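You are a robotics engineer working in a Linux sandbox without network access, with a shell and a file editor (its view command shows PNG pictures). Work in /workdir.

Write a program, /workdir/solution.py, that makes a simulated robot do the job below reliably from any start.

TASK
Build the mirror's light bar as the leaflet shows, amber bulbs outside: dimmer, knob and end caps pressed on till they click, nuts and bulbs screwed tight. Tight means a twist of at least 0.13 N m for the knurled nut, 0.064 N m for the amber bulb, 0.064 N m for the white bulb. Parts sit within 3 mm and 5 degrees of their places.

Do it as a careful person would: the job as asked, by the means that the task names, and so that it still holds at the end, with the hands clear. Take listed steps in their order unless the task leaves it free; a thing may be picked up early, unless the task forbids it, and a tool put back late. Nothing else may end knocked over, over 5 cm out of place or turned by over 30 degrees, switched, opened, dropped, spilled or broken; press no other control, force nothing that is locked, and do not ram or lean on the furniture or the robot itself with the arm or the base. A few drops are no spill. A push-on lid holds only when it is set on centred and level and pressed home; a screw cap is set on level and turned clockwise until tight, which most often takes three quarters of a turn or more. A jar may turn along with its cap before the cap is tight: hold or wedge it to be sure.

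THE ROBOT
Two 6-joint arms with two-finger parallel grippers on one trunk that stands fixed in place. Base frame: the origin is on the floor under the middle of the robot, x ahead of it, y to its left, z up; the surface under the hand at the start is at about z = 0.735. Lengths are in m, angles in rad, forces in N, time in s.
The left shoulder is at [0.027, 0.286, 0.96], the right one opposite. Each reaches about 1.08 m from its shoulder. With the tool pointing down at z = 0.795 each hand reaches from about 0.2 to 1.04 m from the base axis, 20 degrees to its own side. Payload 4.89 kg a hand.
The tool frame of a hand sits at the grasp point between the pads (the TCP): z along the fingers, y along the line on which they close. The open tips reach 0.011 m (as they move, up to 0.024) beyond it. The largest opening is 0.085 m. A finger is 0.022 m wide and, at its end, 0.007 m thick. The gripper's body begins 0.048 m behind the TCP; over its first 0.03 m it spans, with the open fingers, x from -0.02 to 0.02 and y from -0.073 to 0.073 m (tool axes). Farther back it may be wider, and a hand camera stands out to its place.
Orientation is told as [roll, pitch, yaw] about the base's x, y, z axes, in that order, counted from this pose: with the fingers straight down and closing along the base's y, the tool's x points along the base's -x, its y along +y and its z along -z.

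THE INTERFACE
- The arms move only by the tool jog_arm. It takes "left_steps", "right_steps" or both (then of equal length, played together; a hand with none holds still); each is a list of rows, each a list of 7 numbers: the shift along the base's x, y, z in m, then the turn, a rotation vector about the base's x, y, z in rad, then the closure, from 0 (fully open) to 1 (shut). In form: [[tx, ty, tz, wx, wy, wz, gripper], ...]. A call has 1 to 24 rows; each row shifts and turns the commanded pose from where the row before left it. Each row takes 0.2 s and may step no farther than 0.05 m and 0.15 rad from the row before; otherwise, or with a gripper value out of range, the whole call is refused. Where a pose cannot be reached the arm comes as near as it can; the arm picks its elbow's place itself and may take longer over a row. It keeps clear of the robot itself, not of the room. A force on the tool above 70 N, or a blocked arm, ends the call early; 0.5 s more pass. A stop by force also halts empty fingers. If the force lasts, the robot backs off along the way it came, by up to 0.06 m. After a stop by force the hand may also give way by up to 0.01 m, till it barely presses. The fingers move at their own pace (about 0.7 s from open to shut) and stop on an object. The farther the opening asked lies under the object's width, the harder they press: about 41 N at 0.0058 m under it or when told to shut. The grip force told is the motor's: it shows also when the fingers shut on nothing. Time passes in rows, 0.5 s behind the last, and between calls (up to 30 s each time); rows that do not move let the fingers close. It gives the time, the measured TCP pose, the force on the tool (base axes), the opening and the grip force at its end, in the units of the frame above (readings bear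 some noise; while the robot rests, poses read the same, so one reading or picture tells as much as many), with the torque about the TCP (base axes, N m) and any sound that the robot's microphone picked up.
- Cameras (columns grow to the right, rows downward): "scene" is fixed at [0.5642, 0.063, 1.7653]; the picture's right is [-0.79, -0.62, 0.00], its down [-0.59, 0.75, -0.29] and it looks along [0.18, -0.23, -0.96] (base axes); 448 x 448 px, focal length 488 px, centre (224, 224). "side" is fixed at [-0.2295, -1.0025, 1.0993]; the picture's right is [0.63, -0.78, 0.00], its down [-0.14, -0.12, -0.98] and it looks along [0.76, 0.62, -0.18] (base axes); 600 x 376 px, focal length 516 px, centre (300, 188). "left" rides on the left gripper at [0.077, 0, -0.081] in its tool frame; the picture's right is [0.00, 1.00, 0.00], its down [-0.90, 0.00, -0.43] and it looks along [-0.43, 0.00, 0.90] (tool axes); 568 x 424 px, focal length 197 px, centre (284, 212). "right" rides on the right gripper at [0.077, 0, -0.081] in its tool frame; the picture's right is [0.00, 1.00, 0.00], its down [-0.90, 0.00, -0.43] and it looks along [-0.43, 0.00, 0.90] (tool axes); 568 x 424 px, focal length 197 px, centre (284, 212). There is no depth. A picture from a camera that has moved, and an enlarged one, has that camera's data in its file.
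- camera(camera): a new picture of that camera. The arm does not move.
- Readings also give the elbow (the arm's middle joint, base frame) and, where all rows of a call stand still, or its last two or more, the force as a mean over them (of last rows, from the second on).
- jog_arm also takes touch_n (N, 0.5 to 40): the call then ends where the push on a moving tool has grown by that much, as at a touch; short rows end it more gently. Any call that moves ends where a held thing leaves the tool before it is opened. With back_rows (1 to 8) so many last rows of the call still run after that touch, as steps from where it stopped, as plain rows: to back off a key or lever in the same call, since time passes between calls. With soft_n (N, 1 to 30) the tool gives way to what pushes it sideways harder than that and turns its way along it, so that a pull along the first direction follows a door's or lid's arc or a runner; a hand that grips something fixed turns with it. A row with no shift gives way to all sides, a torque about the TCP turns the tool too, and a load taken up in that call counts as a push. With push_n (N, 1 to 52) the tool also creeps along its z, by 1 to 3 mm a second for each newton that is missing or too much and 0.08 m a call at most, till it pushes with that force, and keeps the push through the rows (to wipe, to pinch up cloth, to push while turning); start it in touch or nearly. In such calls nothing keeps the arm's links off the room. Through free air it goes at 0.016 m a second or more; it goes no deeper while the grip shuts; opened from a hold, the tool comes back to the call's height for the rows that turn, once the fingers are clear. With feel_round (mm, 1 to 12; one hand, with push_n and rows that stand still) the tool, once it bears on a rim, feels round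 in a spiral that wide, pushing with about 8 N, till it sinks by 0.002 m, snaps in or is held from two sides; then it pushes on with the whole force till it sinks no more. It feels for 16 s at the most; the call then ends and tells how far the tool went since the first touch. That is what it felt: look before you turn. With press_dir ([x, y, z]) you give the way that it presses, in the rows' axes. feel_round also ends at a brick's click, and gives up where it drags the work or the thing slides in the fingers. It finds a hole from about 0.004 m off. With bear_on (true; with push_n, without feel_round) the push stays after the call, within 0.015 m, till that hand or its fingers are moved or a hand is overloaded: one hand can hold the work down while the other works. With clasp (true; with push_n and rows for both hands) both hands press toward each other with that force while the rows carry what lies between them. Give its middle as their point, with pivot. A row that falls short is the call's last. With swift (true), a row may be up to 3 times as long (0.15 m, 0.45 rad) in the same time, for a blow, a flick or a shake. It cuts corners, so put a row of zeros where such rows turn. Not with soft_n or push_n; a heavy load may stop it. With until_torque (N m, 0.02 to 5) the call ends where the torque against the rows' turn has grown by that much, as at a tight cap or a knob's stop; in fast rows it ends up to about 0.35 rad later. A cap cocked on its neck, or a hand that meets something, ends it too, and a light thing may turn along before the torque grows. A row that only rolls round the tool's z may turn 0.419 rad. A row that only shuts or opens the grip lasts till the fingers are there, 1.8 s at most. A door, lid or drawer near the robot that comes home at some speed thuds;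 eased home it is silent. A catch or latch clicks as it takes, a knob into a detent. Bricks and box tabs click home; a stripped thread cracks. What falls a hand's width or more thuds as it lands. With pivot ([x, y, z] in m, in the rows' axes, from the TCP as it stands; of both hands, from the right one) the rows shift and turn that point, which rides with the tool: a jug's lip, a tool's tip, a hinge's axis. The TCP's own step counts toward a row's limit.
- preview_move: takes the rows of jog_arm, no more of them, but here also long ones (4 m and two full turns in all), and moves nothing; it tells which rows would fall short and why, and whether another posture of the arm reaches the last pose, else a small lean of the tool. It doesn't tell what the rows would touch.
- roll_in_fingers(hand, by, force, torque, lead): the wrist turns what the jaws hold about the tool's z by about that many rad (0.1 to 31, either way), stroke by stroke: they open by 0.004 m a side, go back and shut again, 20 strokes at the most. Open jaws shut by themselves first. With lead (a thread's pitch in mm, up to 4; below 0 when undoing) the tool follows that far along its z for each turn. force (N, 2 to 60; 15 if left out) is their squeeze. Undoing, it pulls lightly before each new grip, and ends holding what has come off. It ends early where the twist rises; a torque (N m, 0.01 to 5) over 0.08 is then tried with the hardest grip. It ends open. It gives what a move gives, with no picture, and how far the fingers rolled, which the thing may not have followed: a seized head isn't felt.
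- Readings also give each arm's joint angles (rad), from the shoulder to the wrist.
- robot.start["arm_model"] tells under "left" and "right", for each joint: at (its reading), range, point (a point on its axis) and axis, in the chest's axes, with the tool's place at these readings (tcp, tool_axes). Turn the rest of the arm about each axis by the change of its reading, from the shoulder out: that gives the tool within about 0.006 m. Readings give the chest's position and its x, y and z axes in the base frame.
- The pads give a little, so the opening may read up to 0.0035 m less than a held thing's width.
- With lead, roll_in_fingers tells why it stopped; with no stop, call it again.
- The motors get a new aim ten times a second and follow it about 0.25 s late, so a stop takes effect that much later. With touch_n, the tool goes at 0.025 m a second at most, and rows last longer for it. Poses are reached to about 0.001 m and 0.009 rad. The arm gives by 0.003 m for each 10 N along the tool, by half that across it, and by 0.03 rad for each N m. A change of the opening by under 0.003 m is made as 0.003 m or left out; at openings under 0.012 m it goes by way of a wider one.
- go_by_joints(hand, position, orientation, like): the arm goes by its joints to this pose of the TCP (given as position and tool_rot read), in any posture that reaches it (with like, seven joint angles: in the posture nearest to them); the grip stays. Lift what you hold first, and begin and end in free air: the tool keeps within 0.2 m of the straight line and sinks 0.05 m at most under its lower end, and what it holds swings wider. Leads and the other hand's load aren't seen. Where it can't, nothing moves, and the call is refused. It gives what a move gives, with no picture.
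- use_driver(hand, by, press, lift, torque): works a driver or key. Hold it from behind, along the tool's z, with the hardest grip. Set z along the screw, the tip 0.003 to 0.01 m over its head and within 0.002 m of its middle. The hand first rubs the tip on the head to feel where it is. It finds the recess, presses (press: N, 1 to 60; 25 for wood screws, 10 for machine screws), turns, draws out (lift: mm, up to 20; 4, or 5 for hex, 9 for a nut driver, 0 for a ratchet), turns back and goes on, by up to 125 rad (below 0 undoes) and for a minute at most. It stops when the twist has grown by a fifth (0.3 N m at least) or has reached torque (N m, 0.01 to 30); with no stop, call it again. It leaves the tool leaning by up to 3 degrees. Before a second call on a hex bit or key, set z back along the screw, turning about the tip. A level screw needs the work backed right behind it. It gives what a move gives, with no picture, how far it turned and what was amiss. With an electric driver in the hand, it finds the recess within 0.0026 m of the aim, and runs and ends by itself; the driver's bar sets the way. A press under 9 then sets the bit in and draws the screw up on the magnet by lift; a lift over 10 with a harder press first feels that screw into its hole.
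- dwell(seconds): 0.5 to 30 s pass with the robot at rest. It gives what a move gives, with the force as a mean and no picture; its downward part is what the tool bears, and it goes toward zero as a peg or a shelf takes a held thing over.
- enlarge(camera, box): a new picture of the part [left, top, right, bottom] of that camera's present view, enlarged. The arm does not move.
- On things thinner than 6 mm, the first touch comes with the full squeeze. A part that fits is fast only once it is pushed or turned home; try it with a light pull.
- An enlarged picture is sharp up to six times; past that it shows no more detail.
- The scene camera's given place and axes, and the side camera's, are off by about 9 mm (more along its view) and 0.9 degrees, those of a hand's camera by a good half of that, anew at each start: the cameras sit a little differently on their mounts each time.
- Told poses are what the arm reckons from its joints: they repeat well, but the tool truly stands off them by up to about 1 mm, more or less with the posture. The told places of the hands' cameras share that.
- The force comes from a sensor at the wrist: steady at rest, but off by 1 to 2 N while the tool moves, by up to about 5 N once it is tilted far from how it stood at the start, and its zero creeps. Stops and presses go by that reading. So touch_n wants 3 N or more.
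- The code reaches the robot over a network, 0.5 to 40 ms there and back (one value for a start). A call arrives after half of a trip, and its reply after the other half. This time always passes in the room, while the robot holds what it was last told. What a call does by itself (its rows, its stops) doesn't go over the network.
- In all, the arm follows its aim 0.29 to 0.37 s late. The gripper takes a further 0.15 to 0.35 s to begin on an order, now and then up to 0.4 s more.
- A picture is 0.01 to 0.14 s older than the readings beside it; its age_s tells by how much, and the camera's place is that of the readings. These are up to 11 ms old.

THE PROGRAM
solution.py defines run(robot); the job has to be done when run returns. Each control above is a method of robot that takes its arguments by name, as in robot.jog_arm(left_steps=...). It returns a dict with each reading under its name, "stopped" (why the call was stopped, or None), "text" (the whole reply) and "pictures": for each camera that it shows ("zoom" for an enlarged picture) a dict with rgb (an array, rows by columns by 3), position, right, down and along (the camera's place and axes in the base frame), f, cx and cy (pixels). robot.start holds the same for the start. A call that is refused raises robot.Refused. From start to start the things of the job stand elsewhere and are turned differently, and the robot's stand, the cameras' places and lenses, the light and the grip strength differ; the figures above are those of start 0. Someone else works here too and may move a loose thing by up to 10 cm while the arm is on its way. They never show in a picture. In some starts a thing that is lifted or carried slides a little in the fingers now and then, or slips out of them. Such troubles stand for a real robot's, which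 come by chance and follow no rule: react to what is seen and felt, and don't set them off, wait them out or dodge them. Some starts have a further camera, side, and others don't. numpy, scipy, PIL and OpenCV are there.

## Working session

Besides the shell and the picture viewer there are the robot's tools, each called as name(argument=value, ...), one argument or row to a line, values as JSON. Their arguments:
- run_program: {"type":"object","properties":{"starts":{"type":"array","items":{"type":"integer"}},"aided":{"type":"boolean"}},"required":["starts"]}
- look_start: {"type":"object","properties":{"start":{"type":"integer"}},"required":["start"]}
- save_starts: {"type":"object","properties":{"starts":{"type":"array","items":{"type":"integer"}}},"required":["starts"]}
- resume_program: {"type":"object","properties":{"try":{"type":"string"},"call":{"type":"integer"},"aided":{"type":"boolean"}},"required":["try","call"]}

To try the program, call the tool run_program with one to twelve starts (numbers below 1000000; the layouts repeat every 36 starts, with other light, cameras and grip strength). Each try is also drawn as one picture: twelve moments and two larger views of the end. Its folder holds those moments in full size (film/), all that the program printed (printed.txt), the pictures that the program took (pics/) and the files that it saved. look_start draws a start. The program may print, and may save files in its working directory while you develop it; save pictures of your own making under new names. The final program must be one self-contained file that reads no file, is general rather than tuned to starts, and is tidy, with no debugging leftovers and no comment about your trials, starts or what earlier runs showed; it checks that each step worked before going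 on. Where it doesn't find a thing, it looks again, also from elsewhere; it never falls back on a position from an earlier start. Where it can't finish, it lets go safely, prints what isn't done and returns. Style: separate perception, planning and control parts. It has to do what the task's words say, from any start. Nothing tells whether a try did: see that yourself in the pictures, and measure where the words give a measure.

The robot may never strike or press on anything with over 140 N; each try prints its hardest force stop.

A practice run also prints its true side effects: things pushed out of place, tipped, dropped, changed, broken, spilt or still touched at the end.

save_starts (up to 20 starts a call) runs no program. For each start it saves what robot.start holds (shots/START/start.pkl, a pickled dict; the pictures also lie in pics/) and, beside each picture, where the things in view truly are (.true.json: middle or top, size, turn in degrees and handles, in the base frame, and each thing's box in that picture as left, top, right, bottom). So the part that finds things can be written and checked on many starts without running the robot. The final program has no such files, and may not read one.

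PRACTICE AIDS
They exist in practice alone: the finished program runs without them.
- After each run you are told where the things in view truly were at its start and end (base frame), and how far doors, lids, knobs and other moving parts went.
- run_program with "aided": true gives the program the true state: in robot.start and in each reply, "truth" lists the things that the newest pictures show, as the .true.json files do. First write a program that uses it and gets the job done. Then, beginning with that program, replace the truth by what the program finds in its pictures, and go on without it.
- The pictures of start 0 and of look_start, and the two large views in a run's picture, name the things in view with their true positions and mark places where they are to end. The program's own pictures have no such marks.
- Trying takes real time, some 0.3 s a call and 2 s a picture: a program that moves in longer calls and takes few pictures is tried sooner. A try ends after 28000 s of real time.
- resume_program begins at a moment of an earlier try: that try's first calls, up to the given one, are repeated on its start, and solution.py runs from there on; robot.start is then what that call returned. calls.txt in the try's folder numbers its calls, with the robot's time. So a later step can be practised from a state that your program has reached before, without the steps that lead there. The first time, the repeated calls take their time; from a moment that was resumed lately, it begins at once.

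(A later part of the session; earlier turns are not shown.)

```bash
cd /workdir && cat src/44_plan.py
```

```text
@dataclass
class Fitting:
    """How a kind of part goes on; heights are in mm above its seat."""
    entry: float  # where it first meets the rail's pins, studs or sockets
    caught: float  # below this they hold it in line
    most_tilt: float  # of the tool that brings it, in degrees
    clicks: bool = False
    thread: float = 0.0  # where its thread takes
    lead: float = 0.0
    torque: float = 0.0
    squeeze: float = 0.0  # of the fingers while they run it down its thread

    @property
    def force(self):
        """A push that leads it onto its seat, yet is too light to shift it in the fingers."""
        return 11 if self.clicks else 8


FITTINGS = {
    "dimmer": Fitting(8, 6.3, 1, clicks=True),
    "cover": Fitting(32, 9, 26),
    "nut": Fitting(11, 8, 1, thread=5, lead=0.8, torque=0.18, squeeze=20),
    "knob": Fitting(11, 6, 1, clicks=True),
    "cap": Fitting(11, 6, 1, clicks=True),
    "rosette": Fitting(29, 12, 26),
    "sleeve": Fitting(19, 8, 38),
    "bulb": Fitting(20, 14, 76, thread=8.4, lead=2.8, torque=0.1, squeeze=8),
}


@dataclass
class Seat:
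    """A part's place in the rail's frame, in mm."""
    kind: str
    x: float
    height: float

    @property
    def fitting(self):
        return FITTINGS[self.kind.split()[-1]]

    @property
    def pose(self):
        return pose((self.x * MM, 0, self.height * MM), turn(UP * np.pi / 2) if self.kind == "cap" else None)

    def carries(self, rail, thing):
        """Whether a part stands on this seat's pins, stud or socket already."""
        off = inverse(rail @ self.pose) @ thing.pose
        return (thing.kind == self.kind and off[2, 2] > 0.985 and np.hypot(*off[:2, 3]) < 0.003
                and off[2, 3] < self.fitting.caught * MM)

    def __str__(self):
        return f"the {self.kind} at {self.x:+.0f} mm"


# The leaflet's steps, in their order.
LEAFLET = [
    [Seat("dimmer", 0, BASE_TOP)],
    [Seat("cover", 0, BASE_TOP)],
    [Seat("nut", x, COVER_TOP) for x in STUDS],
    [Seat("knob", 0, COVER_TOP + 3)] + [Seat("cap", x, BASE_TOP) for x in CAP_PLACES],
    [Seat("rosette", x, COVER_TOP) for x in SOCKETS],
    [Seat("sleeve", x, COVER_TOP + 10) for x in SOCKETS],
    [Seat(f"{colour} bulb", x, 110) for colour, x in zip(("amber", "white", "white", "amber"), SOCKETS)],
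]

BOXES = ("dimmer", "cap", "cover")
TILTS = np.array([0, -12, 12, -25, 25, -37, 37, -45, 45, -53, 53]) * DEG
HOVER = 0.045


@dataclass
class Move:
    """How a hand takes a part (`grasp` is the tool's pose in the part's frame) and where it brings it.

    With a seat, the part is fitted there; otherwise it is set down at the goal, or pulled there over the bench.
    """
    thing: Thing
    hand: str
    grasp: np.ndarray
    width: float
    opening: float
    cost: float
    goal: np.ndarray = None
    seat: Seat = None
    pulled: bool = False
    askew: np.ndarray = field(default_factory=pose)  # how the closing fingers turn the part, in its own frame

    @property
    def approach(self):
        """The tool's pose before it comes down around the part."""
        tool = self.thing.pose @ self.grasp
        return shifted(tool, (0.025 if self.pulled else HOVER) * way_out(tool))


def cheapest_first(moves):
    return sorted(moves, key=lambda move: move.cost)


def grip_axes(thing):
    """Axes of the tool whose pads would lie flat on a part, or touch it on a diameter."""
    axes = thing.pose[:3, :3]
    if "bulb" in thing.kind:
        every = [turn(UP * yaw) @ turn(EX * roll * DEG) @ tool_axes(0, tilt)
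                 for yaw in YAWS for roll in (0, -18, 18, -28, 28) for tilt in TILTS]
        return [a for a in every if abs(a[:, 1] @ axes[:, 2]) < 0.42]
    if thing.kind in BOXES:
        sides = {"cover": (1,), "dimmer": (0, 1), "cap": (0, 1, 2)}[thing.kind]
        lines = [sign * axes[:, k] for k in sides for sign in (1, -1)]
    else:
        level = unit(np.cross(axes[:, 2], EY if abs(axes[2, 2]) > 0.99 else UP))
        lines = [turn(axes[:, 2] * yaw) @ level for yaw in YAWS]
    downs = [(y, unit(y * y[2] - UP)) for y in lines if abs(y[2]) < 0.48]
    return [np.c_[np.cross(y, z), y, z] @ turn(EY * tilt) for y, z in downs for tilt in TILTS]


def grips(thing, up):
    """Triples (tool pose, width, cost) of grips whose tips stay off the ground, now and when `up` points up."""
    main, points, centre = apply(thing.pose, thing.shape.solids[0].points), thing.points, thing.middle
    deepest, room = 0.6 * thing.shape.middle[2], 0.0018
    if thing.kind == "rosette" and thing.upright:  # its rim is so low that the tips go right down to the bench
        deepest, room = thing.shape.middle[2], 0.0
    low = thing.kind == "rosette" or (thing.kind in BOXES and not thing.upright and thing.pose[2, :3] @ up > 0.5)
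    shifts = range(-100, 101, 20) if thing.kind == "cover" else (0, -4.5, 4.5) + (-8.5, 8.5) * bool(low)
    choices = [(shift * MM, deepest) for shift in shifts]
    if "bulb" in thing.kind:
        centre, deepest, choices = thing.pose[:3, 3], 0.014, [(0, 0.014), (0, 0.005)]
    floors = [(normal, (points @ normal).min() + room) for normal in (UP, thing.pose[:3, :3] @ up)]
    least = 0.002 if floors[1][0][2] > 0.5 else 0.001 if thing.kind == "rosette" or "bulb" in thing.kind else -0.003
    for axes, (shift, depth) in itertools.product(grip_axes(thing), choices):
        x, y, z = axes.T
        width = 2 * GLOBE * MM if "bulb" in thing.kind else round(np.ptp(main @ y), 3)
        start = centre + shift * (unit(x * (1, 1, 0)) if thing.kind == "cover" else x)
        for normal, level in floors:
            corner = start @ normal - 0.011 * abs(normal @ x) - (width / 2 + 0.0105) * abs(normal @ y)
            depth = min(depth, (corner - level) / max(-normal @ z, 0.05))
        if depth > least:
            off_centre = (shift / 0.06) ** 2 if thing.kind == "cover" else abs(shift) / 0.02
            cost = (0.6 * (angle_between(z, -UP) / (45 * DEG)) ** 2 + 2 * abs(y[2]) + off_centre
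                    + ramp(depth, min(deepest, 0.008), 0.0) + ramp(depth, 0.002, -0.003))
            if "bulb" in thing.kind and not thing.upright:
                cost += 1.5 * ramp(x @ thing.pose[:3, 2], -0.25, 0.0)  # the globe would hide the base from the camera
            yield pose(start + (depth - finger_reach(width)) * z, axes), width, cost


def way_out(tools):
    """The direction in which open fingers leave a part: as nearly upward as they can without brushing it."""
    closing = tools[..., :3, 1]
    return unit(UP - closing * closing[..., 2:])


def strain(arm, tools, rise):
    """A cost for working at some tool poses and above them; infinite where that is out of reach."""
    joints, above = arm.solve(tools, 0.035), arm.solve(shifted(tools, rise), 0.035)
    cost = ramp(np.minimum(joints[..., 2], above[..., 2]), 0.75, 0.25) + 0.5 * ramp(np.abs(joints[..., 5]), 1.4, 3.0)
    return np.where(np.isfinite(cost), cost, np.inf)


def crowding(arm, space, tools, opening):
    """A cost for having the open gripper at some tool poses; infinite where it would touch something."""
    body = gripper_skin(round(opening, 3))
    room = np.minimum(space.clearance(arm, tools, body, 5),
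                      space.clearance(arm, shifted(tools, 0.02 * way_out(tools)), body, 5))
    return np.where(room > 0.0008, 3 * ramp(room, 0.008, 0.0) ** 2, np.inf)


def picks(arms, space, thing, up):
    """The ways to take a part that are in reach and clear, the best first."""
    options, moves = list(grips(thing, up)), []
    for (hand, arm), width in itertools.product(arms.items(), {width for _, width, _ in options}):
        tools, costs = (np.array([option[k] for option in options if option[1] == width]) for k in (0, 2))
        costs = costs + strain(arm, tools, HOVER * way_out(tools))
        tools, costs = tools[np.isfinite(costs)], costs[np.isfinite(costs)]
        if len(tools):
            openings = width + np.array([0.014, 0.007])
            extra = np.array([crowding(arm, space, tools, opening) for opening in openings]) + [[0], [0.5]]
            moves += [Move(thing, hand, inverse(thing.pose) @ tool, width, openings[k], cost)
                      for tool, k, cost in zip(tools, extra.argmin(0), costs + extra.min(0)) if np.isfinite(cost)]
    return cheapest_first(moves)


def deliveries(arms, space, moves, goals, most_tilt, rise):
    """For each goal that one of the moves can take its part to, the best such move."""
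    best = {}
    for hand, width in {(move.hand, move.width) for move in moves}:
        own = [move for move in moves if (move.hand, move.width) == (hand, width)]
        tools = np.array(goals)[:, None] @ np.array([move.grasp for move in own])
        tilts = np.arccos(np.clip(-tools[..., 2, 2], -1, 1))
        costs = [move.cost for move in own] + strain(arms[hand], tools, rise * UP) + 0.6 * (tilts / (45 * DEG)) ** 2
        costs[(tilts > most_tilt) | (np.abs(tools[..., 2, 1]) > 0.6)] = np.inf
        ranked = np.argsort(costs, axis=1)[:, :max(1200 // len(goals), 6)]
        pairs = [(g, m) for g, row in enumerate(ranked) for m in row if np.isfinite(costs[g, m])]
        if pairs:
            extras = crowding(arms[hand], space, shifted([tools[pair] for pair in pairs], 0.005 * UP), width + 0.007)
            for (g, m), extra in zip(pairs, extras):
                if costs[g, m] + extra < (best[g].cost if g in best else np.inf):
                    best[g] = replace(own[m], cost=costs[g, m] + extra, goal=goals[g])
    return cheapest_first(best.values())


def laid(thing, up):
    """A part's pose on the bench, with its middle over the origin, when the direction `up` of its own frame is up."""
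    axes = Rotation.align_vectors([UP], [up])[0].as_matrix()
    return pose(np.r_[-(axes @ thing.shape.middle)[:2], -(thing.shape.points @ axes.T)[:, 2].min()], axes)


def next_ups(thing):
    """Directions of a part's own frame that may be up when it is set down again, the more useful first."""
    now = thing.pose[2, :3]
    if "bulb" in thing.kind:
        spins = YAWS[::6] if thing.upright else [heading(now)]
        return [turn(UP * spin) @ (np.cos(BULB_LEAN), 0, np.sin(BULB_LEAN)) for spin in spins]
    if now[2] < -0.7:
        return [EY, -EY] + [EX, -EX] * (thing.kind not in BOXES)
    side = unit(now * (np.eye(3)[np.abs(now[:2]).argmax()] if thing.kind in BOXES else (1, 1, 0)))
    return [UP] if thing.upright else [UP, side]


def outward(rail, seat):
    """The direction from the rail's middle toward a seat."""
    return np.sign(seat.x) * rail[:3, 0]


class Planner:
    """Finds the next move that brings one part nearer to its seat. After setbacks it varies its choice of grip."""

    def __init__(self, arms, scene, thing, setbacks=0):
        self.arms, self.scene, self.thing, self.setbacks = arms, scene, thing, setbacks
        self.space = Space(scene.heights([thing]))

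    def picks(self, thing, up):
        chance, spread = np.random.default_rng(self.setbacks), np.clip(self.setbacks - 1, 0, 3)
        return cheapest_first(replace(move, cost=move.cost + spread * chance.random())
                              for move in picks(self.arms, self.space, thing, up))

    def to_seat(self, thing, seat):
        """The best move straight to the seat, or None."""
        if not (thing.upright or "bulb" in thing.kind):
            return None
        goals = [self.scene.rail @ seat.pose @ pose(axes=turn(UP * yaw))
                 for yaw in ((0, np.pi) if thing.kind in BOXES else YAWS)]
        if thing.kind == "cover":
            goals = [min(goals, key=lambda goal: angle_between(goal[:3, 0], thing.pose[:3, 0]))]
        moves = self.picks(thing, UP)
        groups = [(moves, goals)]
        if thing.kind == "cap":  # the fingers are wider than a cap, and must not stand out toward the cover
            away = outward(self.scene.rail, seat)
            groups = [([move for move in moves if goal[:3, :3] @ move.grasp[:3, 3] @ away > 0.003], [goal])
                      for goal in goals]
        found = [replace(move, seat=seat) for group in groups for move in deliveries(
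            self.arms, self.space, *group, seat.fitting.most_tilt * DEG, seat.fitting.entry * MM + 0.03)]
        return min(found, key=lambda move: move.cost, default=None)

    def at_seat(self, seat):
        """The best way to hold a part at its seat, or None if there is no room for that."""
        return self.to_seat(Thing(seat.kind, self.scene.rail @ seat.pose), seat)

    def spots(self, near, kept_free=False):
        """Places on the bench, outside cells to be kept free, with room for the part and for the fingers around it."""
        radius = np.linalg.norm(self.thing.shape.points - self.thing.shape.middle, axis=1).max()
        next_door = self.scene.wary & (np.abs(BENCH.xy[..., 1] - self.scene.rail[1, 3]) > 0.4)
        firm = distance_to(~self.scene.firm | kept_free | next_door) * BENCH.cell
        room = np.minimum(self.space.layers[0], firm + 0.008) - radius
        merit = np.minimum(room, 0.045) - 0.1 * np.linalg.norm(BENCH.xy - near, axis=-1)
        merit = np.where(room > 0.014, merit, -1).astype(np.float32)
        return [BENCH.xy[cell] for cell in BENCH.peaks(merit, -0.5, 0.03, 8)]

    def to_bench(self, moves, up, spots):
        """Those of some moves that can set the part down at one of the spots, the best first."""
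        rest, ranked = laid(self.thing, up), []
        for rank, spot in enumerate(spots):
            found = deliveries(self.arms, self.space, moves, [flat(spot, yaw) @ rest for yaw in YAWS], 56 * DEG, HOVER)
            round_one = up @ UP > 0.9 and self.thing.kind not in BOXES
            ranked += [replace(move, cost=move.cost + 0.15 * rank) for move in found[:1 if round_one else 24]]
            if len(ranked) >= 40:
                break
        return cheapest_first(ranked)

    def aside(self, kept_free):
        """A move that takes the part off some cells, or None."""
        up = next_ups(self.thing)[-1]
        moves = self.picks(self.thing, up)[:150]
        return next(iter(self.to_bench(moves, up, self.spots((0.66, self.thing.middle[1]), kept_free))), None)

    def toward(self, seat, thing=None, stops=2):
        """The first move on a way to the seat with so many stops at most, bearing the whole way's cost; or None."""
        thing = thing or self.thing
        best = self.to_seat(thing, seat)
        if not stops or thing.kind == "cover" or (best and (best.cost < 4 or seat.carries(self.scene.rail, thing))):
            return best
        spots = self.spots((0.66, apply(self.scene.rail, seat.pose[:3, 3])[1] / 3))
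        for further, up in itertools.product(range(stops), next_ups(thing)):
            tried = []
            for move in self.to_bench(self.picks(thing, up)[:150], up, spots):
                if len(tried) >= (5 if further else 10) or (best and best.cost < move.cost + 3):
                    break
                if all(gap(move.goal, other) > 0.02 or np.linalg.norm(turn_vector(move.goal @ inverse(other))) > 0.7
                       for other in tried):
                    tried.append(move.goal)
                    rest = self.toward(seat, Thing(thing.kind, move.goal), further)
                    if rest and (not best or move.cost + rest.cost + 1.5 < best.cost):
                        best = replace(move, cost=move.cost + rest.cost + 1.5)
            if best and best.cost < 9:
                break
        return best

    def pull(self, seat):
        """A move that draws the cover nearer with a finger in each of two of its holes; or None."""
        cover, moves = self.thing, []
        inward = cover.pose[:3, 1] * -np.sign(cover.pose[0, 1])
        shifts = np.arange(0, 0.12, 0.01)[:, None] * inward
        lifts = (self.to_seat(Thing("cover", shifted(cover.pose, shift)), seat) for shift in shifts)
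        needed = next((k for k, lift in enumerate(lifts) if lift and lift.cost < 6), len(shifts))
        ways = itertools.product(self.arms.items(), (*STUDS, 0), np.arange(15, 46, 5) * DEG, (1, -1))
        for (hand, arm), along, tilt, side in ways:
            axes, depth = tool_axes(heading(side * inward), side * tilt), 0.021 * np.sin(tilt) * np.cos(tilt)
            corner = apply(cover.pose, (along * MM, 0, COVER_HEIGHT * MM - depth)) + inward * depth / np.tan(2 * tilt)
            tool = pose(corner + 0.011 * side * axes[:, 0] - finger_reach(FULL_OPENING) * axes[:, 2], axes)
            tools = np.array([shifted(tool, shift) for shift in shifts[:needed + 3]])
            costs = strain(arm, tools, 0.025 * UP)
            last = np.cumprod(np.isfinite(costs + crowding(arm, self.space, tools, FULL_OPENING))).sum() - 1
            if last > 2:
                cost = costs[0] + abs(tilt - 25 * DEG) + abs(along) / 200 - last
                moves.append(Move(cover, hand, inverse(cover.pose) @ tool, 0, FULL_OPENING, cost,
                                  shifted(cover.pose, shifts[last]), pulled=True))
        return min(moves, key=lambda move: move.cost, default=None)

    def fetch(self):
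        """A move that brings the part nearer by a grip that is askew, or None."""
        thing, space, up, moves = self.thing, Space(self.scene.heights()), next_ups(self.thing)[-1], []
        for skew in np.array([15, -15, 30, -30, 45, -45]) * DEG:
            turned = Thing(thing.kind, pose(thing.middle, turn(UP * skew)) @ pose(-thing.middle) @ thing.pose)
            for move in [move for move in self.picks(turned, up) if move.width < 0.05][:25]:
                extra = crowding(self.arms[move.hand], space, (turned.pose @ move.grasp)[None], FULL_OPENING)[0]
                if np.isfinite(extra):
                    moves.append(replace(move, opening=FULL_OPENING, cost=move.cost + extra + 2 * abs(skew)))
        for move in self.to_bench(moves, up, self.spots((0.66, thing.middle[1]))):
            askew = inverse(thing.pose) @ move.thing.pose
            move = replace(move, thing=thing, grasp=askew @ move.grasp)
            if "bulb" in thing.kind:  # the fingers turn all but a globe in line
                return replace(move, goal=move.goal @ inverse(askew))
            return replace(move, askew=askew)
        return None

    def nearer(self, seat):
        """A move for a part that no plain grip can bring to its seat, or None."""
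        return self.pull(seat) if self.thing.kind == "cover" else self.fetch()


def headroom(arms, move):
    """A map of the level up to which things may stand without being in the way of a move."""
    start, shift = move.thing.pose, (move.goal - move.thing.pose)[:3, 3]
    places = [move.goal] if move.seat else []
    if move.pulled:
        places = [shifted(start, share * shift) for share in np.linspace(0, 1, 12)]
    tools = np.array([start] + places) @ move.grasp
    points = np.vstack([*apply(tools, gripper_skin(round(move.opening, 3))), *arms[move.hand].wrist_skin(tools),
                        *(apply(place, move.thing.shape.skin) for place in places)])
    levels = np.full(BENCH.shape, np.inf, np.float32)
    np.minimum.at(levels, BENCH.index(points), points[:, 2] - 0.006)
    return cv2.erode(levels, cv2.getStructuringElement(cv2.MORPH_ELLIPSE, (11, 11)))


def make_room(arms, scene, thing, seat):
    """Plan for a part as if its small neighbours were gone. Gives a move that takes one out of its way, or None."""
    cleared = copy.copy(scene)
    cleared.loose = [other for other in scene.loose if other is thing or other.kind in ("rack", "cover")]
    planner = Planner(arms, cleared, thing)
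    moves = list(filter(None, [planner.toward(seat) or planner.nearer(seat), planner.at_seat(seat)]))
    if not moves:
        return None
    levels = np.min([headroom(arms, move) for move in moves], 0)
    skins = {other: apply(other.pose, other.shape.skin) for other in scene.loose if other not in cleared.loose}
    in_the_way = [other for other, skin in skins.items() if np.any(skin[:, 2] > levels[BENCH.index(skin)])]
    return next(filter(None, (Planner(arms, scene, other).aside(levels < TABLE + 0.06) for other in in_the_way)), None)


def pairings(scene, seats):
    """Pairs of a part and a seat, the best first: parts that lie on the rail, then the rest from right to left."""
    pairs = []
    for kind in sorted({seat.kind for seat in seats}):
        things = sorted((thing for thing in scene.loose if thing.kind == kind), key=lambda thing: thing.middle[1])
        places = sorted((seat for seat in seats if seat.kind == kind), key=lambda seat: (scene.rail @ seat.pose)[1, 3])
        for (i, thing), (k, seat) in itertools.product(enumerate(things), enumerate(places)):
            on_rail = thing.propped and abs(apply(inverse(scene.rail), thing.middle)[1]) < 0.045
            pairs.append(((not seat.carries(scene.rail, thing), not on_rail, abs(i - k),
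                           gap(thing.pose, scene.rail @ seat.pose)), thing, seat))
    return [pair[1:] for pair in sorted(pairs, key=lambda pair: pair[0])]


def next_move(arms, scene, seats, setbacks):
    """The next move toward filling some seats, or None. Where seats or parts are hemmed in, it makes room first."""
    pairs = pairings(scene, seats)
    for scene.wary in (True, False):
        stuck = []
        for thing, seat in pairs:
            planner = Planner(arms, scene, thing, setbacks)
            if planner.at_seat(seat):
                if move := planner.toward(seat):
                    return move
                stuck.append(thing)
        for thing, seat in pairs:
            if move := make_room(arms, scene, thing, seat):
                return move
            if thing in stuck and (move := Planner(arms, scene, thing).nearer(seat)):
                return move
    return None


def screwing_grip(arms, space, thing):
    """The best grip from straight above on a part that stands on its thread."""
    for move in picks(arms, space, thing, UP):
        if move.grasp[2, 2] < -0.999 and np.hypot(*move.grasp[:2, 3]) < MM:
            return move
    raise Setback(f"no hand can turn the {thing.kind}")
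```

```bash
cd /workdir && cat src/60_hand.py
```

```text
# ======================================================================================================================
# CONTROL
# ======================================================================================================================

WIDE_BOX = [95, 36, 473, 318]
SQUEEZE = 0.008  # how far under a part's width the fingers are asked to go
GIVE = 0.0003  # how far the arm yields for each newton
TOUCH = 4.0


class Link:
    """The robot, with its newest readings and what is known of its cameras' mounts."""

    def __init__(self, robot):
        self.robot, self.reply = robot, robot.start
        self.mounts = {name: CAMERA_ON_TOOL for name in HANDS}
        self.clicked = False  # whether the part that is being fitted has clicked home

    def move(self, control, **arguments):
        """Work a control. Gives the reason for an early stop, or None."""
        try:
            self.reply = getattr(self.robot, control)(**arguments)
        except self.robot.Refused as refusal:
            raise Setback(f"the robot refused {control}: {refusal}") from None
        for sound in re.findall("snap|click|pop", str(self.reply.get("heard"))):
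            self.clicked = sound != "pop"
        return self.reply["stopped"]


class Hand:
    """One arm with its gripper and camera. While it holds a part, at the pose `held`, `move` is the move under way."""

    def __init__(self, link, name):
        self.link, self.name = link, name
        self.arm = Arm(link.robot.start, name)
        self.side = 1 if name == "left" else -1
        self.asked = FULL_OPENING
        self.move = self.held = None

    def reading(self, what):
        return np.array(self.link.reply[f"{self.name}_{what}"], float)

    @property
    def tool(self):
        return pose(self.reading("position"), Rotation.from_euler("xyz", self.reading("tool_rot")).as_matrix() @ DOWN)

    @property
    def opening(self):
        return float(self.reading("opening"))

    @property
    def body(self):
        """Points on the gripper and on its load, in the tool's frame."""
        load = apply(self.held, self.move.thing.shape.skin) if self.move else np.zeros((0, 3))
        return np.vstack([gripper_skin(round(self.opening, 3)), load])

    @property
    def screens(self):
        """The solids that may stand between the camera and what it is to see, in the tool's frame."""
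        load = self.move.thing.shape.at(self.held) if self.move else []
        return [Solid(points) for points in gripper_pieces(self.opening)[:7]] + load

    def check_hold(self):
        if self.move and not -0.0045 < self.opening - self.move.width < 0.004:
            kind, self.move = self.move.thing.kind, None
            raise Setback(f"the {kind} is not between the fingers")

    def jog(self, tools, **options):
        """Pass through tool poses, a row for each. Gives the reason for an early stop, or None."""
        path, closure = [self.tool, *tools], float(np.clip(1 - self.asked / FULL_OPENING, 0, 1))
        rows = [[*map(float, b[:3, 3] - a[:3, 3]), *map(float, turn_vector(b @ inverse(a))), closure]
                for a, b in zip(path, path[1:])]
        for first in range(0, len(rows), 24):
            stop = self.link.move("jog_arm", **{f"{self.name}_steps": rows[first:first + 24]}, **options)
            self.check_hold()
            if stop:
                return stop
        return None

    def stay(self, rows, **options):
        return self.jog([self.tool] * rows, **options)

    def line(self, goal, step=0.015, **options):
        start = self.tool
        shift, twist = goal[:3, 3] - start[:3, 3], turn_vector(goal @ inverse(start))
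        count = int(max(np.linalg.norm(shift) / step, np.linalg.norm(twist) / 0.1)) + 1
        return self.jog([pose(start[:3, 3] + share * shift, turn(share * twist) @ start[:3, :3])
                         for share in np.r_[np.linspace(0, 1, count + 1)[1:], 1]], **options)

    def rise(self, height):
        """Go up, as far as the arm reaches, without brushing what is between the fingers."""
        way = UP if self.move else way_out(self.tool)
        goals = [shifted(self.tool, share * height * way) for share in (1, 0.8, 0.6, 0.4)]
        self.line(next((goal for goal in goals if self.arm.reaches(goal)), goals[-1]))

    def travel(self, goal, space):
        route = plan_route(self.arm, space, np.delete(self.reading("joint angles"), 2), goal, self.body)
        if stop := self.jog(route + [goal]):
            raise Setback(f"the {self.name} arm was stopped on its way: {stop}")

    def park(self, space):
        place = pose((0.42, self.side * 0.57, 1.08), DOWN)
        if gap(self.tool, place) > 0.03:
            self.travel(place, space)

    def feel_to(self, goal):
        """Go straight to a pose, but stop at a touch. Gives whether there was one."""
        return bool(self.line(goal, 0.005, touch_n=TOUCH))

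    def push(self, force, **options):
        """Push down till a force is reached, then ease off."""
        for _ in range(3):
            self.stay(8, push_n=force, press_dir=[0, 0, -1], **options)
            if options or self.reading("wrist_force")[2] > force - 3:
                break
        for _ in range(3):
            if (left := self.reading("wrist_force")[2]) > TOUCH:
                self.line(shifted(self.tool, left * GIVE * UP))

    def set_opening(self, opening):
        opening = min(opening, FULL_OPENING)
        if opening != self.asked:
            self.asked = opening
            self.stay(2)

    def grip(self, move):
        held = inverse(self.tool) @ move.thing.pose @ move.askew
        self.set_opening(move.width - SQUEEZE)
        self.move, self.held = move, held
        self.check_hold()

    def release(self, opening):
        self.move = None
        self.set_opening(opening)

    def let_go(self):
        """Lower the load straight down till it rests on something, and leave it there."""
        self.feel_to(shifted(self.tool, (TABLE - self.tool[2, 3]) * UP))
        self.release(self.opening + 0.01)
        self.rise(HOVER)

    def screw(self, fitting):
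        """Turn what the fingers hold till it is tight. The last strokes are short, lest the rail turn along."""
        self.move = None
        free_run = 2 * np.pi * (fitting.thread / fitting.lead - 0.42)
        for _ in range(40):
            stop = self.link.move("roll_in_fingers", hand=self.name, by=float(np.clip(free_run, 0.5, 25)),
                                  force=fitting.squeeze, torque=fitting.torque, lead=fitting.lead)
            self.asked = self.opening
            if "torque asked" in str(stop):
                return
            free_run -= self.link.reply["fingers rolled"]
        raise Setback("a thread does not come tight")

    def look(self, box=WIDE_BOX):
        picture = self.link.robot.enlarge(camera=self.name, box=box)["pictures"]["zoom"]
        return View(picture, self.name, self.tool, self.opening, self.link.mounts)
```

```bash
cd /workdir && cat src/80_fitter.py src/90_main.py
```

```text
class Fitter:
    """Carries out the planned moves."""

    def __init__(self, hands, scene, lookout):
        self.hands, self.scene, self.lookout = hands, scene, lookout
        self.arms = {name: hand.arm for name, hand in hands.items()}

    def carry_out(self, move):
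        """Gives whether the move filled its seat. It is left undone if a closer look calls for another plan."""
        hand, thing = self.hands[move.hand], move.thing
        planned = thing.pose
        hand.set_opening(move.opening)
        self.lookout.confirm(hand, thing, planned @ move.grasp)
        turned = np.linalg.norm(turn_vector(thing.pose @ inverse(planned)))
        if gap(planned, thing.pose) > 0.003 or turned > 0.15 or not hand.arm.reaches(move.approach):
            return False
        self.reach_for(hand, move, self.lookout.space())
        if move.pulled:
            self.pull(hand, move)
            return False
        hand.grip(move)
        self.scene.loose.remove(thing)
        if move.seat:
            self.fit(hand, move)
        else:
            hand.rise(HOVER)
            self.set_down(hand, move.goal)
        return bool(move.seat)

    def reach_for(self, hand, move, space):
        """Bring the open fingers down around a part."""
        tool = move.thing.pose @ move.grasp
        hand.travel(move.approach, space)
        if hand.feel_to(tool) and gap(hand.tool, tool) > 0.002:
            raise Setback(f"something keeps the fingers from the {move.thing.kind}")

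    def pull(self, hand, move):
        stop = hand.line(move.goal @ move.grasp, 0.005, touch_n=20)
        hand.rise(0.025)
        play = 0.01 * unit((move.goal - move.thing.pose)[:3, 3])  # of the fingers in the holes
        move.thing.pose = shifted(move.goal, -play)
        if stop:
            raise Setback(f"the {move.thing.kind} is stuck on the bench")

    def set_down(self, hand, goal):
        move, tool = hand.move, goal @ inverse(hand.held)
        hand.travel(shifted(tool, HOVER * UP), self.lookout.space())
        self.lookout.follow_held(hand, hand.look())
        tool = goal @ inverse(hand.held)
        hand.line(shifted(tool, 0.015 * UP))
        hand.feel_to(shifted(tool, -0.004 * UP))
        if hand.tool[2, 3] - tool[2, 3] > 0.007:
            self.scene.firm &= ~BENCH.footprint(apply(goal, move.thing.shape.points))
            raise Setback(f"the place for the {move.thing.kind} is taken")
        self.scene.loose.append(replace(move.thing, pose=goal))
        hand.release(move.width + 0.007)
        hand.rise(HOVER)

    def fit(self, hand, move):
        """Bring the gripped part home on its seat, let go, and check it."""
        seat, fitting = move.seat, move.seat.fitting
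        on_rail = inverse(self.scene.rail) @ move.goal
        if seat.carries(self.scene.rail, move.thing):
            hand.push(fitting.force)
        elif not any(self.insert(hand, seat, on_rail) for _ in range(3)):
            raise Setback(f"{seat} does not go on")
        if fitting.clicks:
            self.press_home(hand, Thing(seat.kind, self.scene.rail @ on_rail))
        if fitting.lead:
            hand = self.screw(hand, seat)
        hand.release(max(move.width + 0.007, hand.asked))
        hand.rise(HOVER)
        self.lookout.check_seat(hand, seat, on_rail)
        hand.link.clicked = False

    def insert(self, hand, seat, on_rail):
        """Lift the held part, sight its seat and lower it onto that. Gives whether the seat has caught it."""
        fitting, link = seat.fitting, hand.link
        clear = COVER_HEIGHT if seat.kind == "cap" else fitting.entry
        aside = 0.002 * outward(self.scene.rail, seat) * (seat.kind == "cap")  # clear of the cover's end

        def tool_at(height):
            """The tool's pose when the part is so many mm above its seat."""
            return shifted(self.scene.rail @ on_rail @ inverse(hand.held), height * MM * UP)

        def caught():
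            return link.clicked or hand.tool[2, 3] < tool_at(fitting.caught)[2, 3]

        hand.rise(HOVER)
        self.lookout.sight_seat(hand, seat, tool_at(clear + 12))
        hand.travel(shifted(tool_at(clear + 12), aside), self.lookout.space())
        self.lookout.follow_held(hand, hand.look())
        hand.line(shifted(tool_at(clear + 5), aside))
        if seat.kind == "cap":
            hand.feel_to(shifted(tool_at(fitting.entry + 6), aside))
            hand.line(tool_at(fitting.entry + 4))
        link.clicked = False
        hand.feel_to(tool_at(fitting.thread - 3))
        for search in ({}, {"feel_round": 3 if fitting.clicks else 5}, {}):
            if not caught():
                hand.push(fitting.force, **search)
        return caught()

    def press_home(self, hand, part):
        """Press a part till it clicks: by the grip or, if that is too weak, with the finger tips on its top."""
        for force in (12, 26):
            if not hand.link.clicked:
                hand.push(force)
        hand.release(hand.move.width + 0.007)
        if hand.link.clicked:
            return
        opening, top = 0.014, apply(part.pose, part.shape.solids[0].points)[:, 2].max()
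        tool = pose(np.r_[hand.tool[:2, 3], top + finger_reach(opening)], hand.tool[:3, :3])
        hand.line(shifted(tool, 0.014 * UP))
        hand.set_opening(opening)
        if not hand.feel_to(shifted(tool, -0.004 * UP)):
            raise Setback(f"the {part.kind} is not felt on its seat")
        for force in (42, 50):
            if not hand.link.clicked:
                hand.push(force)
        hand.rise(0.01)
        if not hand.link.clicked:
            raise Setback(f"the {part.kind} does not click home")

    def screw(self, hand, seat):
        """Screw a part tight, with a new grip if the hand is not on its axis. Gives the hand that did it."""
        tool, part = hand.tool, Thing(seat.kind, shifted(self.scene.rail @ seat.pose, seat.fitting.thread * MM * UP))
        if angle_between(tool[:3, 2], -UP) > 2 * DEG or np.hypot(*hand.held[:2, 3]) > 0.0015:
            hand.release(hand.move.width + 0.007)
            hand.rise(HOVER)
            move = screwing_grip(self.arms, self.lookout.space(), part)
            space = Space(self.scene.heights(added=[part]))
            if move.hand != hand.name:
                hand.park(space)
            hand = self.hands[move.hand]
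            hand.set_opening(move.opening)
            self.reach_for(hand, move, space)
            hand.grip(move)
        hand.screw(seat.fitting)
        return hand

    def clear_hands(self):
        """Put down what a hand still holds, and lift both hands clear of the bench."""
        for hand in self.hands.values():
            if hand.move:
                hand.rise(HOVER)
                self.put_away(hand)
            elif hand.tool[2, 3] < TABLE + 0.16:
                hand.release(hand.opening + 0.01)
                hand.rise(HOVER)

    def put_away(self, hand):
        move = replace(hand.move, grasp=inverse(hand.held))
        planner = Planner(self.arms, self.scene, move.thing)
        spots = planner.spots(hand.tool[:2, 3])
        for up in (next_ups(move.thing)[-1], next_ups(move.thing)[0]):
            if found := planner.to_bench([move], up, spots):
                self.set_down(hand, found[0].goal)
                return
        hand.let_go()


# ======================================================================================================================
# THE JOB
# ======================================================================================================================

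MOST_SETBACKS = 8
MOST_MOVES = 30


@contextmanager
def reported(setbacks):
    """Print and list a step that fails, or whose pictures or plans can't be worked out, and go on behind it."""
    try:
        yield
    except (Setback, ArithmeticError, LookupError, ValueError, cv2.error) as setback:
        print(f"Setback: {setback}.")
        setbacks.append(setback)


class Job:
    def __init__(self, robot):
        link = Link(robot)
        self.hands, self.scene = {name: Hand(link, name) for name in HANDS}, Scene()
        self.lookout = Lookout(self.hands, self.scene)
        self.fitter = Fitter(self.hands, self.scene, self.lookout)
        self.open_seats = [seat for step in LEAFLET for seat in step]
        self.in_doubt = True

    def advance(self, seats, setbacks):
        """Make one move toward filling some seats."""
        if self.in_doubt:
            self.fitter.clear_hands()
            self.lookout.survey([seat.kind for seat in self.open_seats], seats)
        self.in_doubt = True
        move = next_move(self.fitter.arms, self.scene, seats, setbacks)
        if move is None:
            raise Setback(f"no way is found to bring {seats[0]}")
        if self.fitter.carry_out(move):
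            self.open_seats.remove(move.seat)
        self.in_doubt = False

    def do_step(self, step):
        """Fill the seats of one of the leaflet's steps. Gives whether that worked."""
        setbacks = []
        for _ in range(MOST_MOVES):
            seats = [seat for seat in step if seat in self.open_seats]
            if not seats or len(setbacks) > MOST_SETBACKS:
                break
            with reported(setbacks):
                self.advance(seats, len(setbacks))
        return not any(seat in self.open_seats for seat in step)

    def finish(self):
        """Leave nothing in the fingers, and take the hands out of the way."""
        with reported([]):
            self.fitter.clear_hands()
        for hand in self.hands.values():
            with reported([]):
                if hand.move:
                    hand.let_go()
                hand.park(self.lookout.space())


def run(robot):
    job = Job(robot)
    for step in LEAFLET:
        if not job.do_step(step):
            break
    job.finish()
    print("Not done: " + ", ".join(map(str, job.open_seats)) + "." if job.open_seats else "The light bar is built.")
```

```bash
cd /workdir && cat src/70_lookout.py src/28_scene.py
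```

```text
# Where the hands look over the bench from: x, y and the tool's tilt.
STATIONS = {"right": [(0.65, -0.28, 0), (0.65, -0.56, 0), (0.70, -0.80, 0), (0.84, -0.52, -0.15), (0.82, -0.24, -0.15)],
            "left": [(0.65, 0.0, 0), (0.65, 0.28, 0), (0.72, 0.48, 0), (0.84, 0.26, -0.15), (0.80, 0.0, -0.15)]}


class Lookout:
    """Moves the hands' cameras about and keeps the scene up to date."""

    def __init__(self, hands, scene):
        self.hands, self.scene = hands, scene
        self.surveys = 0
        self.calibrated = False

    def space(self, without=()):
        return Space(self.scene.heights(without))

    def look_from(self, hand, tool, space):
        for other in self.hands.values():
            if other is not hand:
                other.park(space)
        hand.travel(tool, space)
        return hand.look()

    def wide_views(self, space):
        """Pictures of the whole bench; each survey takes them from other places."""
        shift = np.array([(0, 0, 0), (-0.05, 0.07, -0.02), (0.04, -0.07, 0.02)][self.surveys % 3])
        for name, hand in self.hands.items():
            for x, y, tilt in STATIONS[name]:
                station = pose(shift + (x, y, 1.04), tool_axes(0, tilt))
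                yield self.look_from(hand, raised(hand.arm, station, station[2, 3]), space)

    def rail_views(self, rail, space):
        """Closer pictures of the rail, with the cameras turned in several ways."""
        for hand in reversed(self.hands.values()):
            for along, axes in ((0.07, tool_axes(1.5)), (0.1, tool_axes(0)), (0.07, tool_axes(-1.5)),
                                (0.05, turn(-hand.side * 0.4 * EX) @ tool_axes(0, -0.2))):
                tool = viewpoint(hand.arm, space, apply(rail, (hand.side * along, 0, 0.04)), [axes], 0.25)
                if tool is not None:
                    yield self.look_from(hand, tool, space)

    def calibrate(self, views, rail):
        """Find how the cameras sit on the hands, from the rail, the cover and the rack. Gives the rail's pose."""
        long_parts = [Thing("rail", rail)]
        for name in self.hands:
            own = [view for view in views if view.hand == name]
            long_parts[0].pose = aim_camera(own, long_parts[0].pose)
            calibrate(own, long_parts, (4, 3, 2, 1.5))
        long_parts += filter(None, (find_long_part(views, kind, long_parts[0].solids()) for kind in ("cover", "rack")))
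        if calibrate(views, long_parts, (3, 2, 1.5, 1.2)) < 0.6:
            views[0].mounts.update(dict.fromkeys(HANDS, CAMERA_ON_TOOL))
            raise Setback("the cameras' pictures do not agree")
        self.calibrated = True
        return long_parts[0].pose

    def locate_rail(self, views):
        """The rail's pose: it is sought where it last stood, then by its open sockets, then by its end caps."""
        if self.calibrated and self.follow_rail(views):
            return self.scene.rail
        if (rail := find_rail(views, self.scene.rail_shape)) is not None:
            return rail
        if self.calibrated and any(self.follow_rail(views, near=guess) for guess in cap_pairs(views)):
            return self.scene.rail
        raise Setback("the rail is not to be seen")

    def survey(self, wanted, seats):
        """Look over the whole bench for the rail, the wanted parts (a list of kinds) and all that is in the way.

        The parts for some seats are also sought on these seats and, if they are still missing, in any pose anywhere.
        """
        scene, space = self.scene, self.space()
        for hand in self.hands.values():
            hand.set_opening(FULL_OPENING)
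        views = list(self.wide_views(space))
        self.surveys += 1
        rail = self.locate_rail(views)
        views += self.rail_views(rail, space)
        scene.rail = rail if self.calibrated else self.calibrate(views, rail)
        self.follow_rail(views)
        scene.loose = []
        for seat in seats:
            seen = find_on_axis(views, seat.kind, rail @ seat.pose, seat.fitting.entry * MM, scene.solids())
            if seen.merit > 0.55 and (purity(views, seen, scene.solids()) or 0) > 0.3:
                scene.loose.append(seen)
        for kind in ["cover"] * ("cover" in scene.lacking(wanted)) + ["rack"]:
            scene.loose += filter(None, [find_long_part(views, kind, scene.solids())])
        scene.loose += find_parts(views, [kind for kind in scene.lacking(wanted) if kind != "cover"], scene.things())
        for kind in scene.lacking([seat.kind for seat in seats if seat.kind != "cover"]):
            scene.loose += filter(None, [find_stray(views, kind, scene.things())])
        scene.clutter, scene.firm = map_bench(views, scene.solids())

    def follow_rail(self, views, screens=(), near=None):
        """Refit the rail near its last pose, or near another. Gives whether it was found there."""
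        scene = self.scene
        others = solids_of(scene.loose) + list(screens)
        near = scene.rail if near is None else near
        level = flat(near[:2, 3], heading(near[:, 0]))
        for wider, far in (((), 1), ((12, 10, 8, 6), 4)):
            place, fit = fit_on_bench(views, scene.rail_shape, level, (*wider, 4, 2.5, 1.5, 1.2),
                                      (0.003 * far, 0.003 * far, 0.0005, 1e-5, 1e-5, 0.015 * far), others)
            if fit.support > 0.6 and fit.count > 50:
                scene.rail = place
                return True
        return False

    def looks(self, hand, targets, tool, space):
        """Pictures of some points: first from near a tool pose, then from higher up and from other sides."""
        above = np.r_[targets.mean(0)[:2], max(tool[2, 3], targets[:, 2].max()) + 0.05]
        higher = [raised(hand.arm, pose(above, tool_axes(hand.side * yaw)), above[2]) for yaw in (0, 1.5, -1.5)]
        for near in (tool, *higher):
            if (place := vantage(hand.arm, space, near, hand.body, hand.screens, targets)) is not None:
                yield self.look_from(hand, place, space)

    def confirm(self, hand, thing, tool):
        """Refit a loose part in a picture from near the place where it is to be gripped, or else from higher up."""
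        others, best = self.scene.solids([thing]), replace(thing, merit=0.0)
        for view in self.looks(hand, thing.samples, tool, self.space()):
            best = max(best, refit_nearby(view, thing, others), key=lambda seen: seen.merit)
            if best.merit > 0.33:
                break
        if best.merit < 0.22:
            raise Setback(f"the {thing.kind} is not where it was")
        thing.pose, thing.evidence = best.pose, best.evidence

    def sight_seat(self, hand, seat, tool):
        """From near a tool pose over a seat, refit the rail and the part in the hand."""
        targets = np.vstack([circle(12, SOCKET_TOP + 4, x, count=6) for x in SOCKETS if abs(x - seat.x) < 60])
        if seat.kind == "cap":
            targets = np.vstack([targets, lattice((seat.x,), (-28, -17, 17, 28), (BASE_TOP + 2, COVER_TOP))])
        for view in itertools.islice(self.looks(hand, apply(self.scene.rail, targets), tool, self.space()), 3):
            self.follow_held(hand, view)
            if self.follow_rail([view], hand.move.thing.shape.at(view.tool @ hand.held, PLAIN)):
                return
        raise Setback("the rail is not where it was")

    def follow_held(self, hand, view):
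        """Take note if the part in a hand has slid. A bulb is free to swivel, so it is always refitted."""
        thing = hand.move.thing
        held, fit = find_held(view, thing.kind, hand.held)
        slide = np.linalg.norm(apply(held, thing.shape.points) - apply(hand.held, thing.shape.points), axis=1).max()
        if fit.support > 0.5 and ("bulb" in thing.kind or slide > 0.0025):
            hand.held = held

    def check_seat(self, hand, seat, on_rail):
        """Look whether a part sits at its seat, if need be from several sides, and enter it as built."""
        scene, views = self.scene, []
        part = Thing(seat.kind, scene.rail @ on_rail)
        for view in self.looks(hand, part.samples, hand.tool, Space(scene.heights(added=[part]))):
            views.append(view)
            if not self.follow_rail(views, part.solids(PLAIN)) and seat.fitting.lead:
                continue  # the rail may have turned along with the screw
            seen = find_on_axis(views, seat.kind, scene.rail @ on_rail, seat.fitting.entry * MM, scene.solids())
            off = (seen.pose - scene.rail @ on_rail)[:3, 3] * (1, 1, 0.45 if "bulb" in seat.kind else 1)
            if seen.merit > 0.55 and np.linalg.norm(off) < 0.003:  # from above, a globe's height shows only roughly
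                scene.built.append(Thing(seat.kind, on_rail))
                return
        raise Setback(f"{seat} is not seen in its place")


def morph(image, operation, size):
    """Open or close a map with a disc of some cells across."""
    disc = cv2.getStructuringElement(cv2.MORPH_ELLIPSE, (size, size))
    return cv2.morphologyEx(image.astype(np.uint8), operation, disc) > 0


def distance_to(cells):
    """For each cell of a map, how many cells away the nearest of some cells is."""
    return cv2.distanceTransform((~cells).astype(np.uint8), cv2.DIST_L2, 5)


def bare_bench(view, free):
    """Pixels of the bench's colour in wide smooth stretches; tape, and known things outside a mask, join these up."""
    shade, tinted, tape = np.log(view.smooth + 10), view.tints["bare"] > 128, view.tints["tape"] > 128
    slope = np.hypot(cv2.Sobel(shade, -1, 1, 0), cv2.Sobel(shade, -1, 0, 1)).max(2) / 8
    grain = np.median(np.r_[slope[tinted & free], 0])
    even = morph(tinted & free & (slope < max(3.5 * grain, 0.03)), cv2.MORPH_OPEN, 3)
    joining = morph(view.clear, cv2.MORPH_ERODE, 9) & ~free | morph(morph(tape, cv2.MORPH_OPEN, 3), cv2.MORPH_DILATE, 7)
    count, stretch = cv2.connectedComponents((even | joining).astype(np.uint8), connectivity=4)
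    wide = np.bincount(stretch[even], minlength=count) > 0.04 * free.size
    return morph(wide[stretch], cv2.MORPH_DILATE, 11) & (tinted | tape) & free


def map_bench(views, solids):
    """Two maps: the heights of whatever stands on the bench besides some known solids, and where the bench is firm."""
    free = {view: morph(view.beside(solids), cv2.MORPH_ERODE, 7) for view in views}
    masks = {view: np.dstack([mask, bare_bench(view, mask)]).astype(np.uint8) for view, mask in free.items()}

    def tally(height, slant=np.inf):
        """For each cell, how many views show it, and how many of them show the bare bench there."""
        counts = np.zeros((*BENCH.shape, 2), np.uint8)
        for view, mask in masks.items():
            eye = view.camera[:3, 3]
            steep = eye[0] - BENCH.xy[..., :1] < slant * (eye[2] - TABLE)
            counts += view.sample(mask, BENCH.pixels(view, TABLE + height), nearest=True) * steep
        return counts[..., 0], counts[..., 1]

    def covered(height):
        seen, bare = tally(height)
        return (seen > 0) & (bare < np.clip(0.3 * seen, 0.7, 1.5))

    def massive(cells):
        return binary_fill_holes(morph(morph(cells, cv2.MORPH_OPEN, 5), cv2.MORPH_CLOSE, 15))

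    seen, bare = tally(0, slant=0.8)
    open_bench = morph(bare > 0.7 * np.maximum(seen, 1), cv2.MORPH_OPEN, 9)
    front = np.where(open_bench.any(0), open_bench.argmax(0), BENCH.shape[0])
    on_bench = np.arange(BENCH.shape[0])[:, None] >= grey_opening(front, size=121, mode="nearest") + 2
    marked = on_bench & covered(0)
    standing, heights = massive(marked), np.zeros(BENCH.shape, np.float32)
    for level in np.array([6, 12, 20, 30, 42, 56, 72, 90, 115, 145, 180]) * MM:
        heights[standing] = level
        standing &= massive(covered(level) & standing)
    widths = 2 * BENCH.cell * cv2.dilate(distance_to(heights == 0), np.ones((81, 81)))
    heights = np.minimum(heights, 1.15 * widths)  # what stands firmly is hardly taller than it is wide
    return heights, on_bench & ~morph(marked, cv2.MORPH_CLOSE, 25)


class Scene:
    """What is known of the bench: the rail with the parts built on, the loose things and the clutter around them."""

    def __init__(self):
        self.rail = None
        self.built = []
        self.loose = []
        self.clutter = np.full(BENCH.shape, 0.11, np.float32)
        self.firm = np.zeros(BENCH.shape, bool)
        self.wary = True  # whether the clutter is taken to be as high as it could be, or only as high as is likely

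    @property
    def assembly(self):
        """The rail and the built parts, whose poses are kept in the rail's frame."""
        if self.rail is None:
            return []
        return [Thing("rail", self.rail)] + [Thing(part.kind, self.rail @ part.pose) for part in self.built]

    @property
    def rail_shape(self):
        """The rail with the built parts. Those that sit with some play only hide it; their edges are not used."""
        solids = list(SHAPES["rail"].solids)
        for part in self.built:
            sunk = shifted(part.pose, -0.004 * UP) if part.kind == "sleeve" else part.pose  # the socket shows inside it
            solids += part.shape.at(sunk, PLAIN if part.kind in ("cover", "rosette", "sleeve") else None)
        return Shape(solids, SHAPES["rail"].bores)

    def things(self, without=()):
        return self.assembly + [thing for thing in self.loose if thing not in without]

    def lacking(self, kinds):
        """Those of a list of kinds that the loose things don't supply."""
        return list((Counter(kinds) - Counter(thing.kind for thing in self.loose)).elements())

    def solids(self, without=()):
        return solids_of(self.things(without))

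    def heights(self, without=(), added=()):
        heights = self.clutter * (1 if self.wary else np.float32(0.62) * (self.clutter > 0.013))
        for solid in self.solids(without) + solids_of(added):
            cells = BENCH.footprint(solid.points)
            tops = np.clip(solid.top(BENCH.xy[cells]), solid.points[:, 2].min(), solid.points[:, 2].max())
            heights[cells] = np.maximum(heights[cells], tops - TABLE)
        return heights
```

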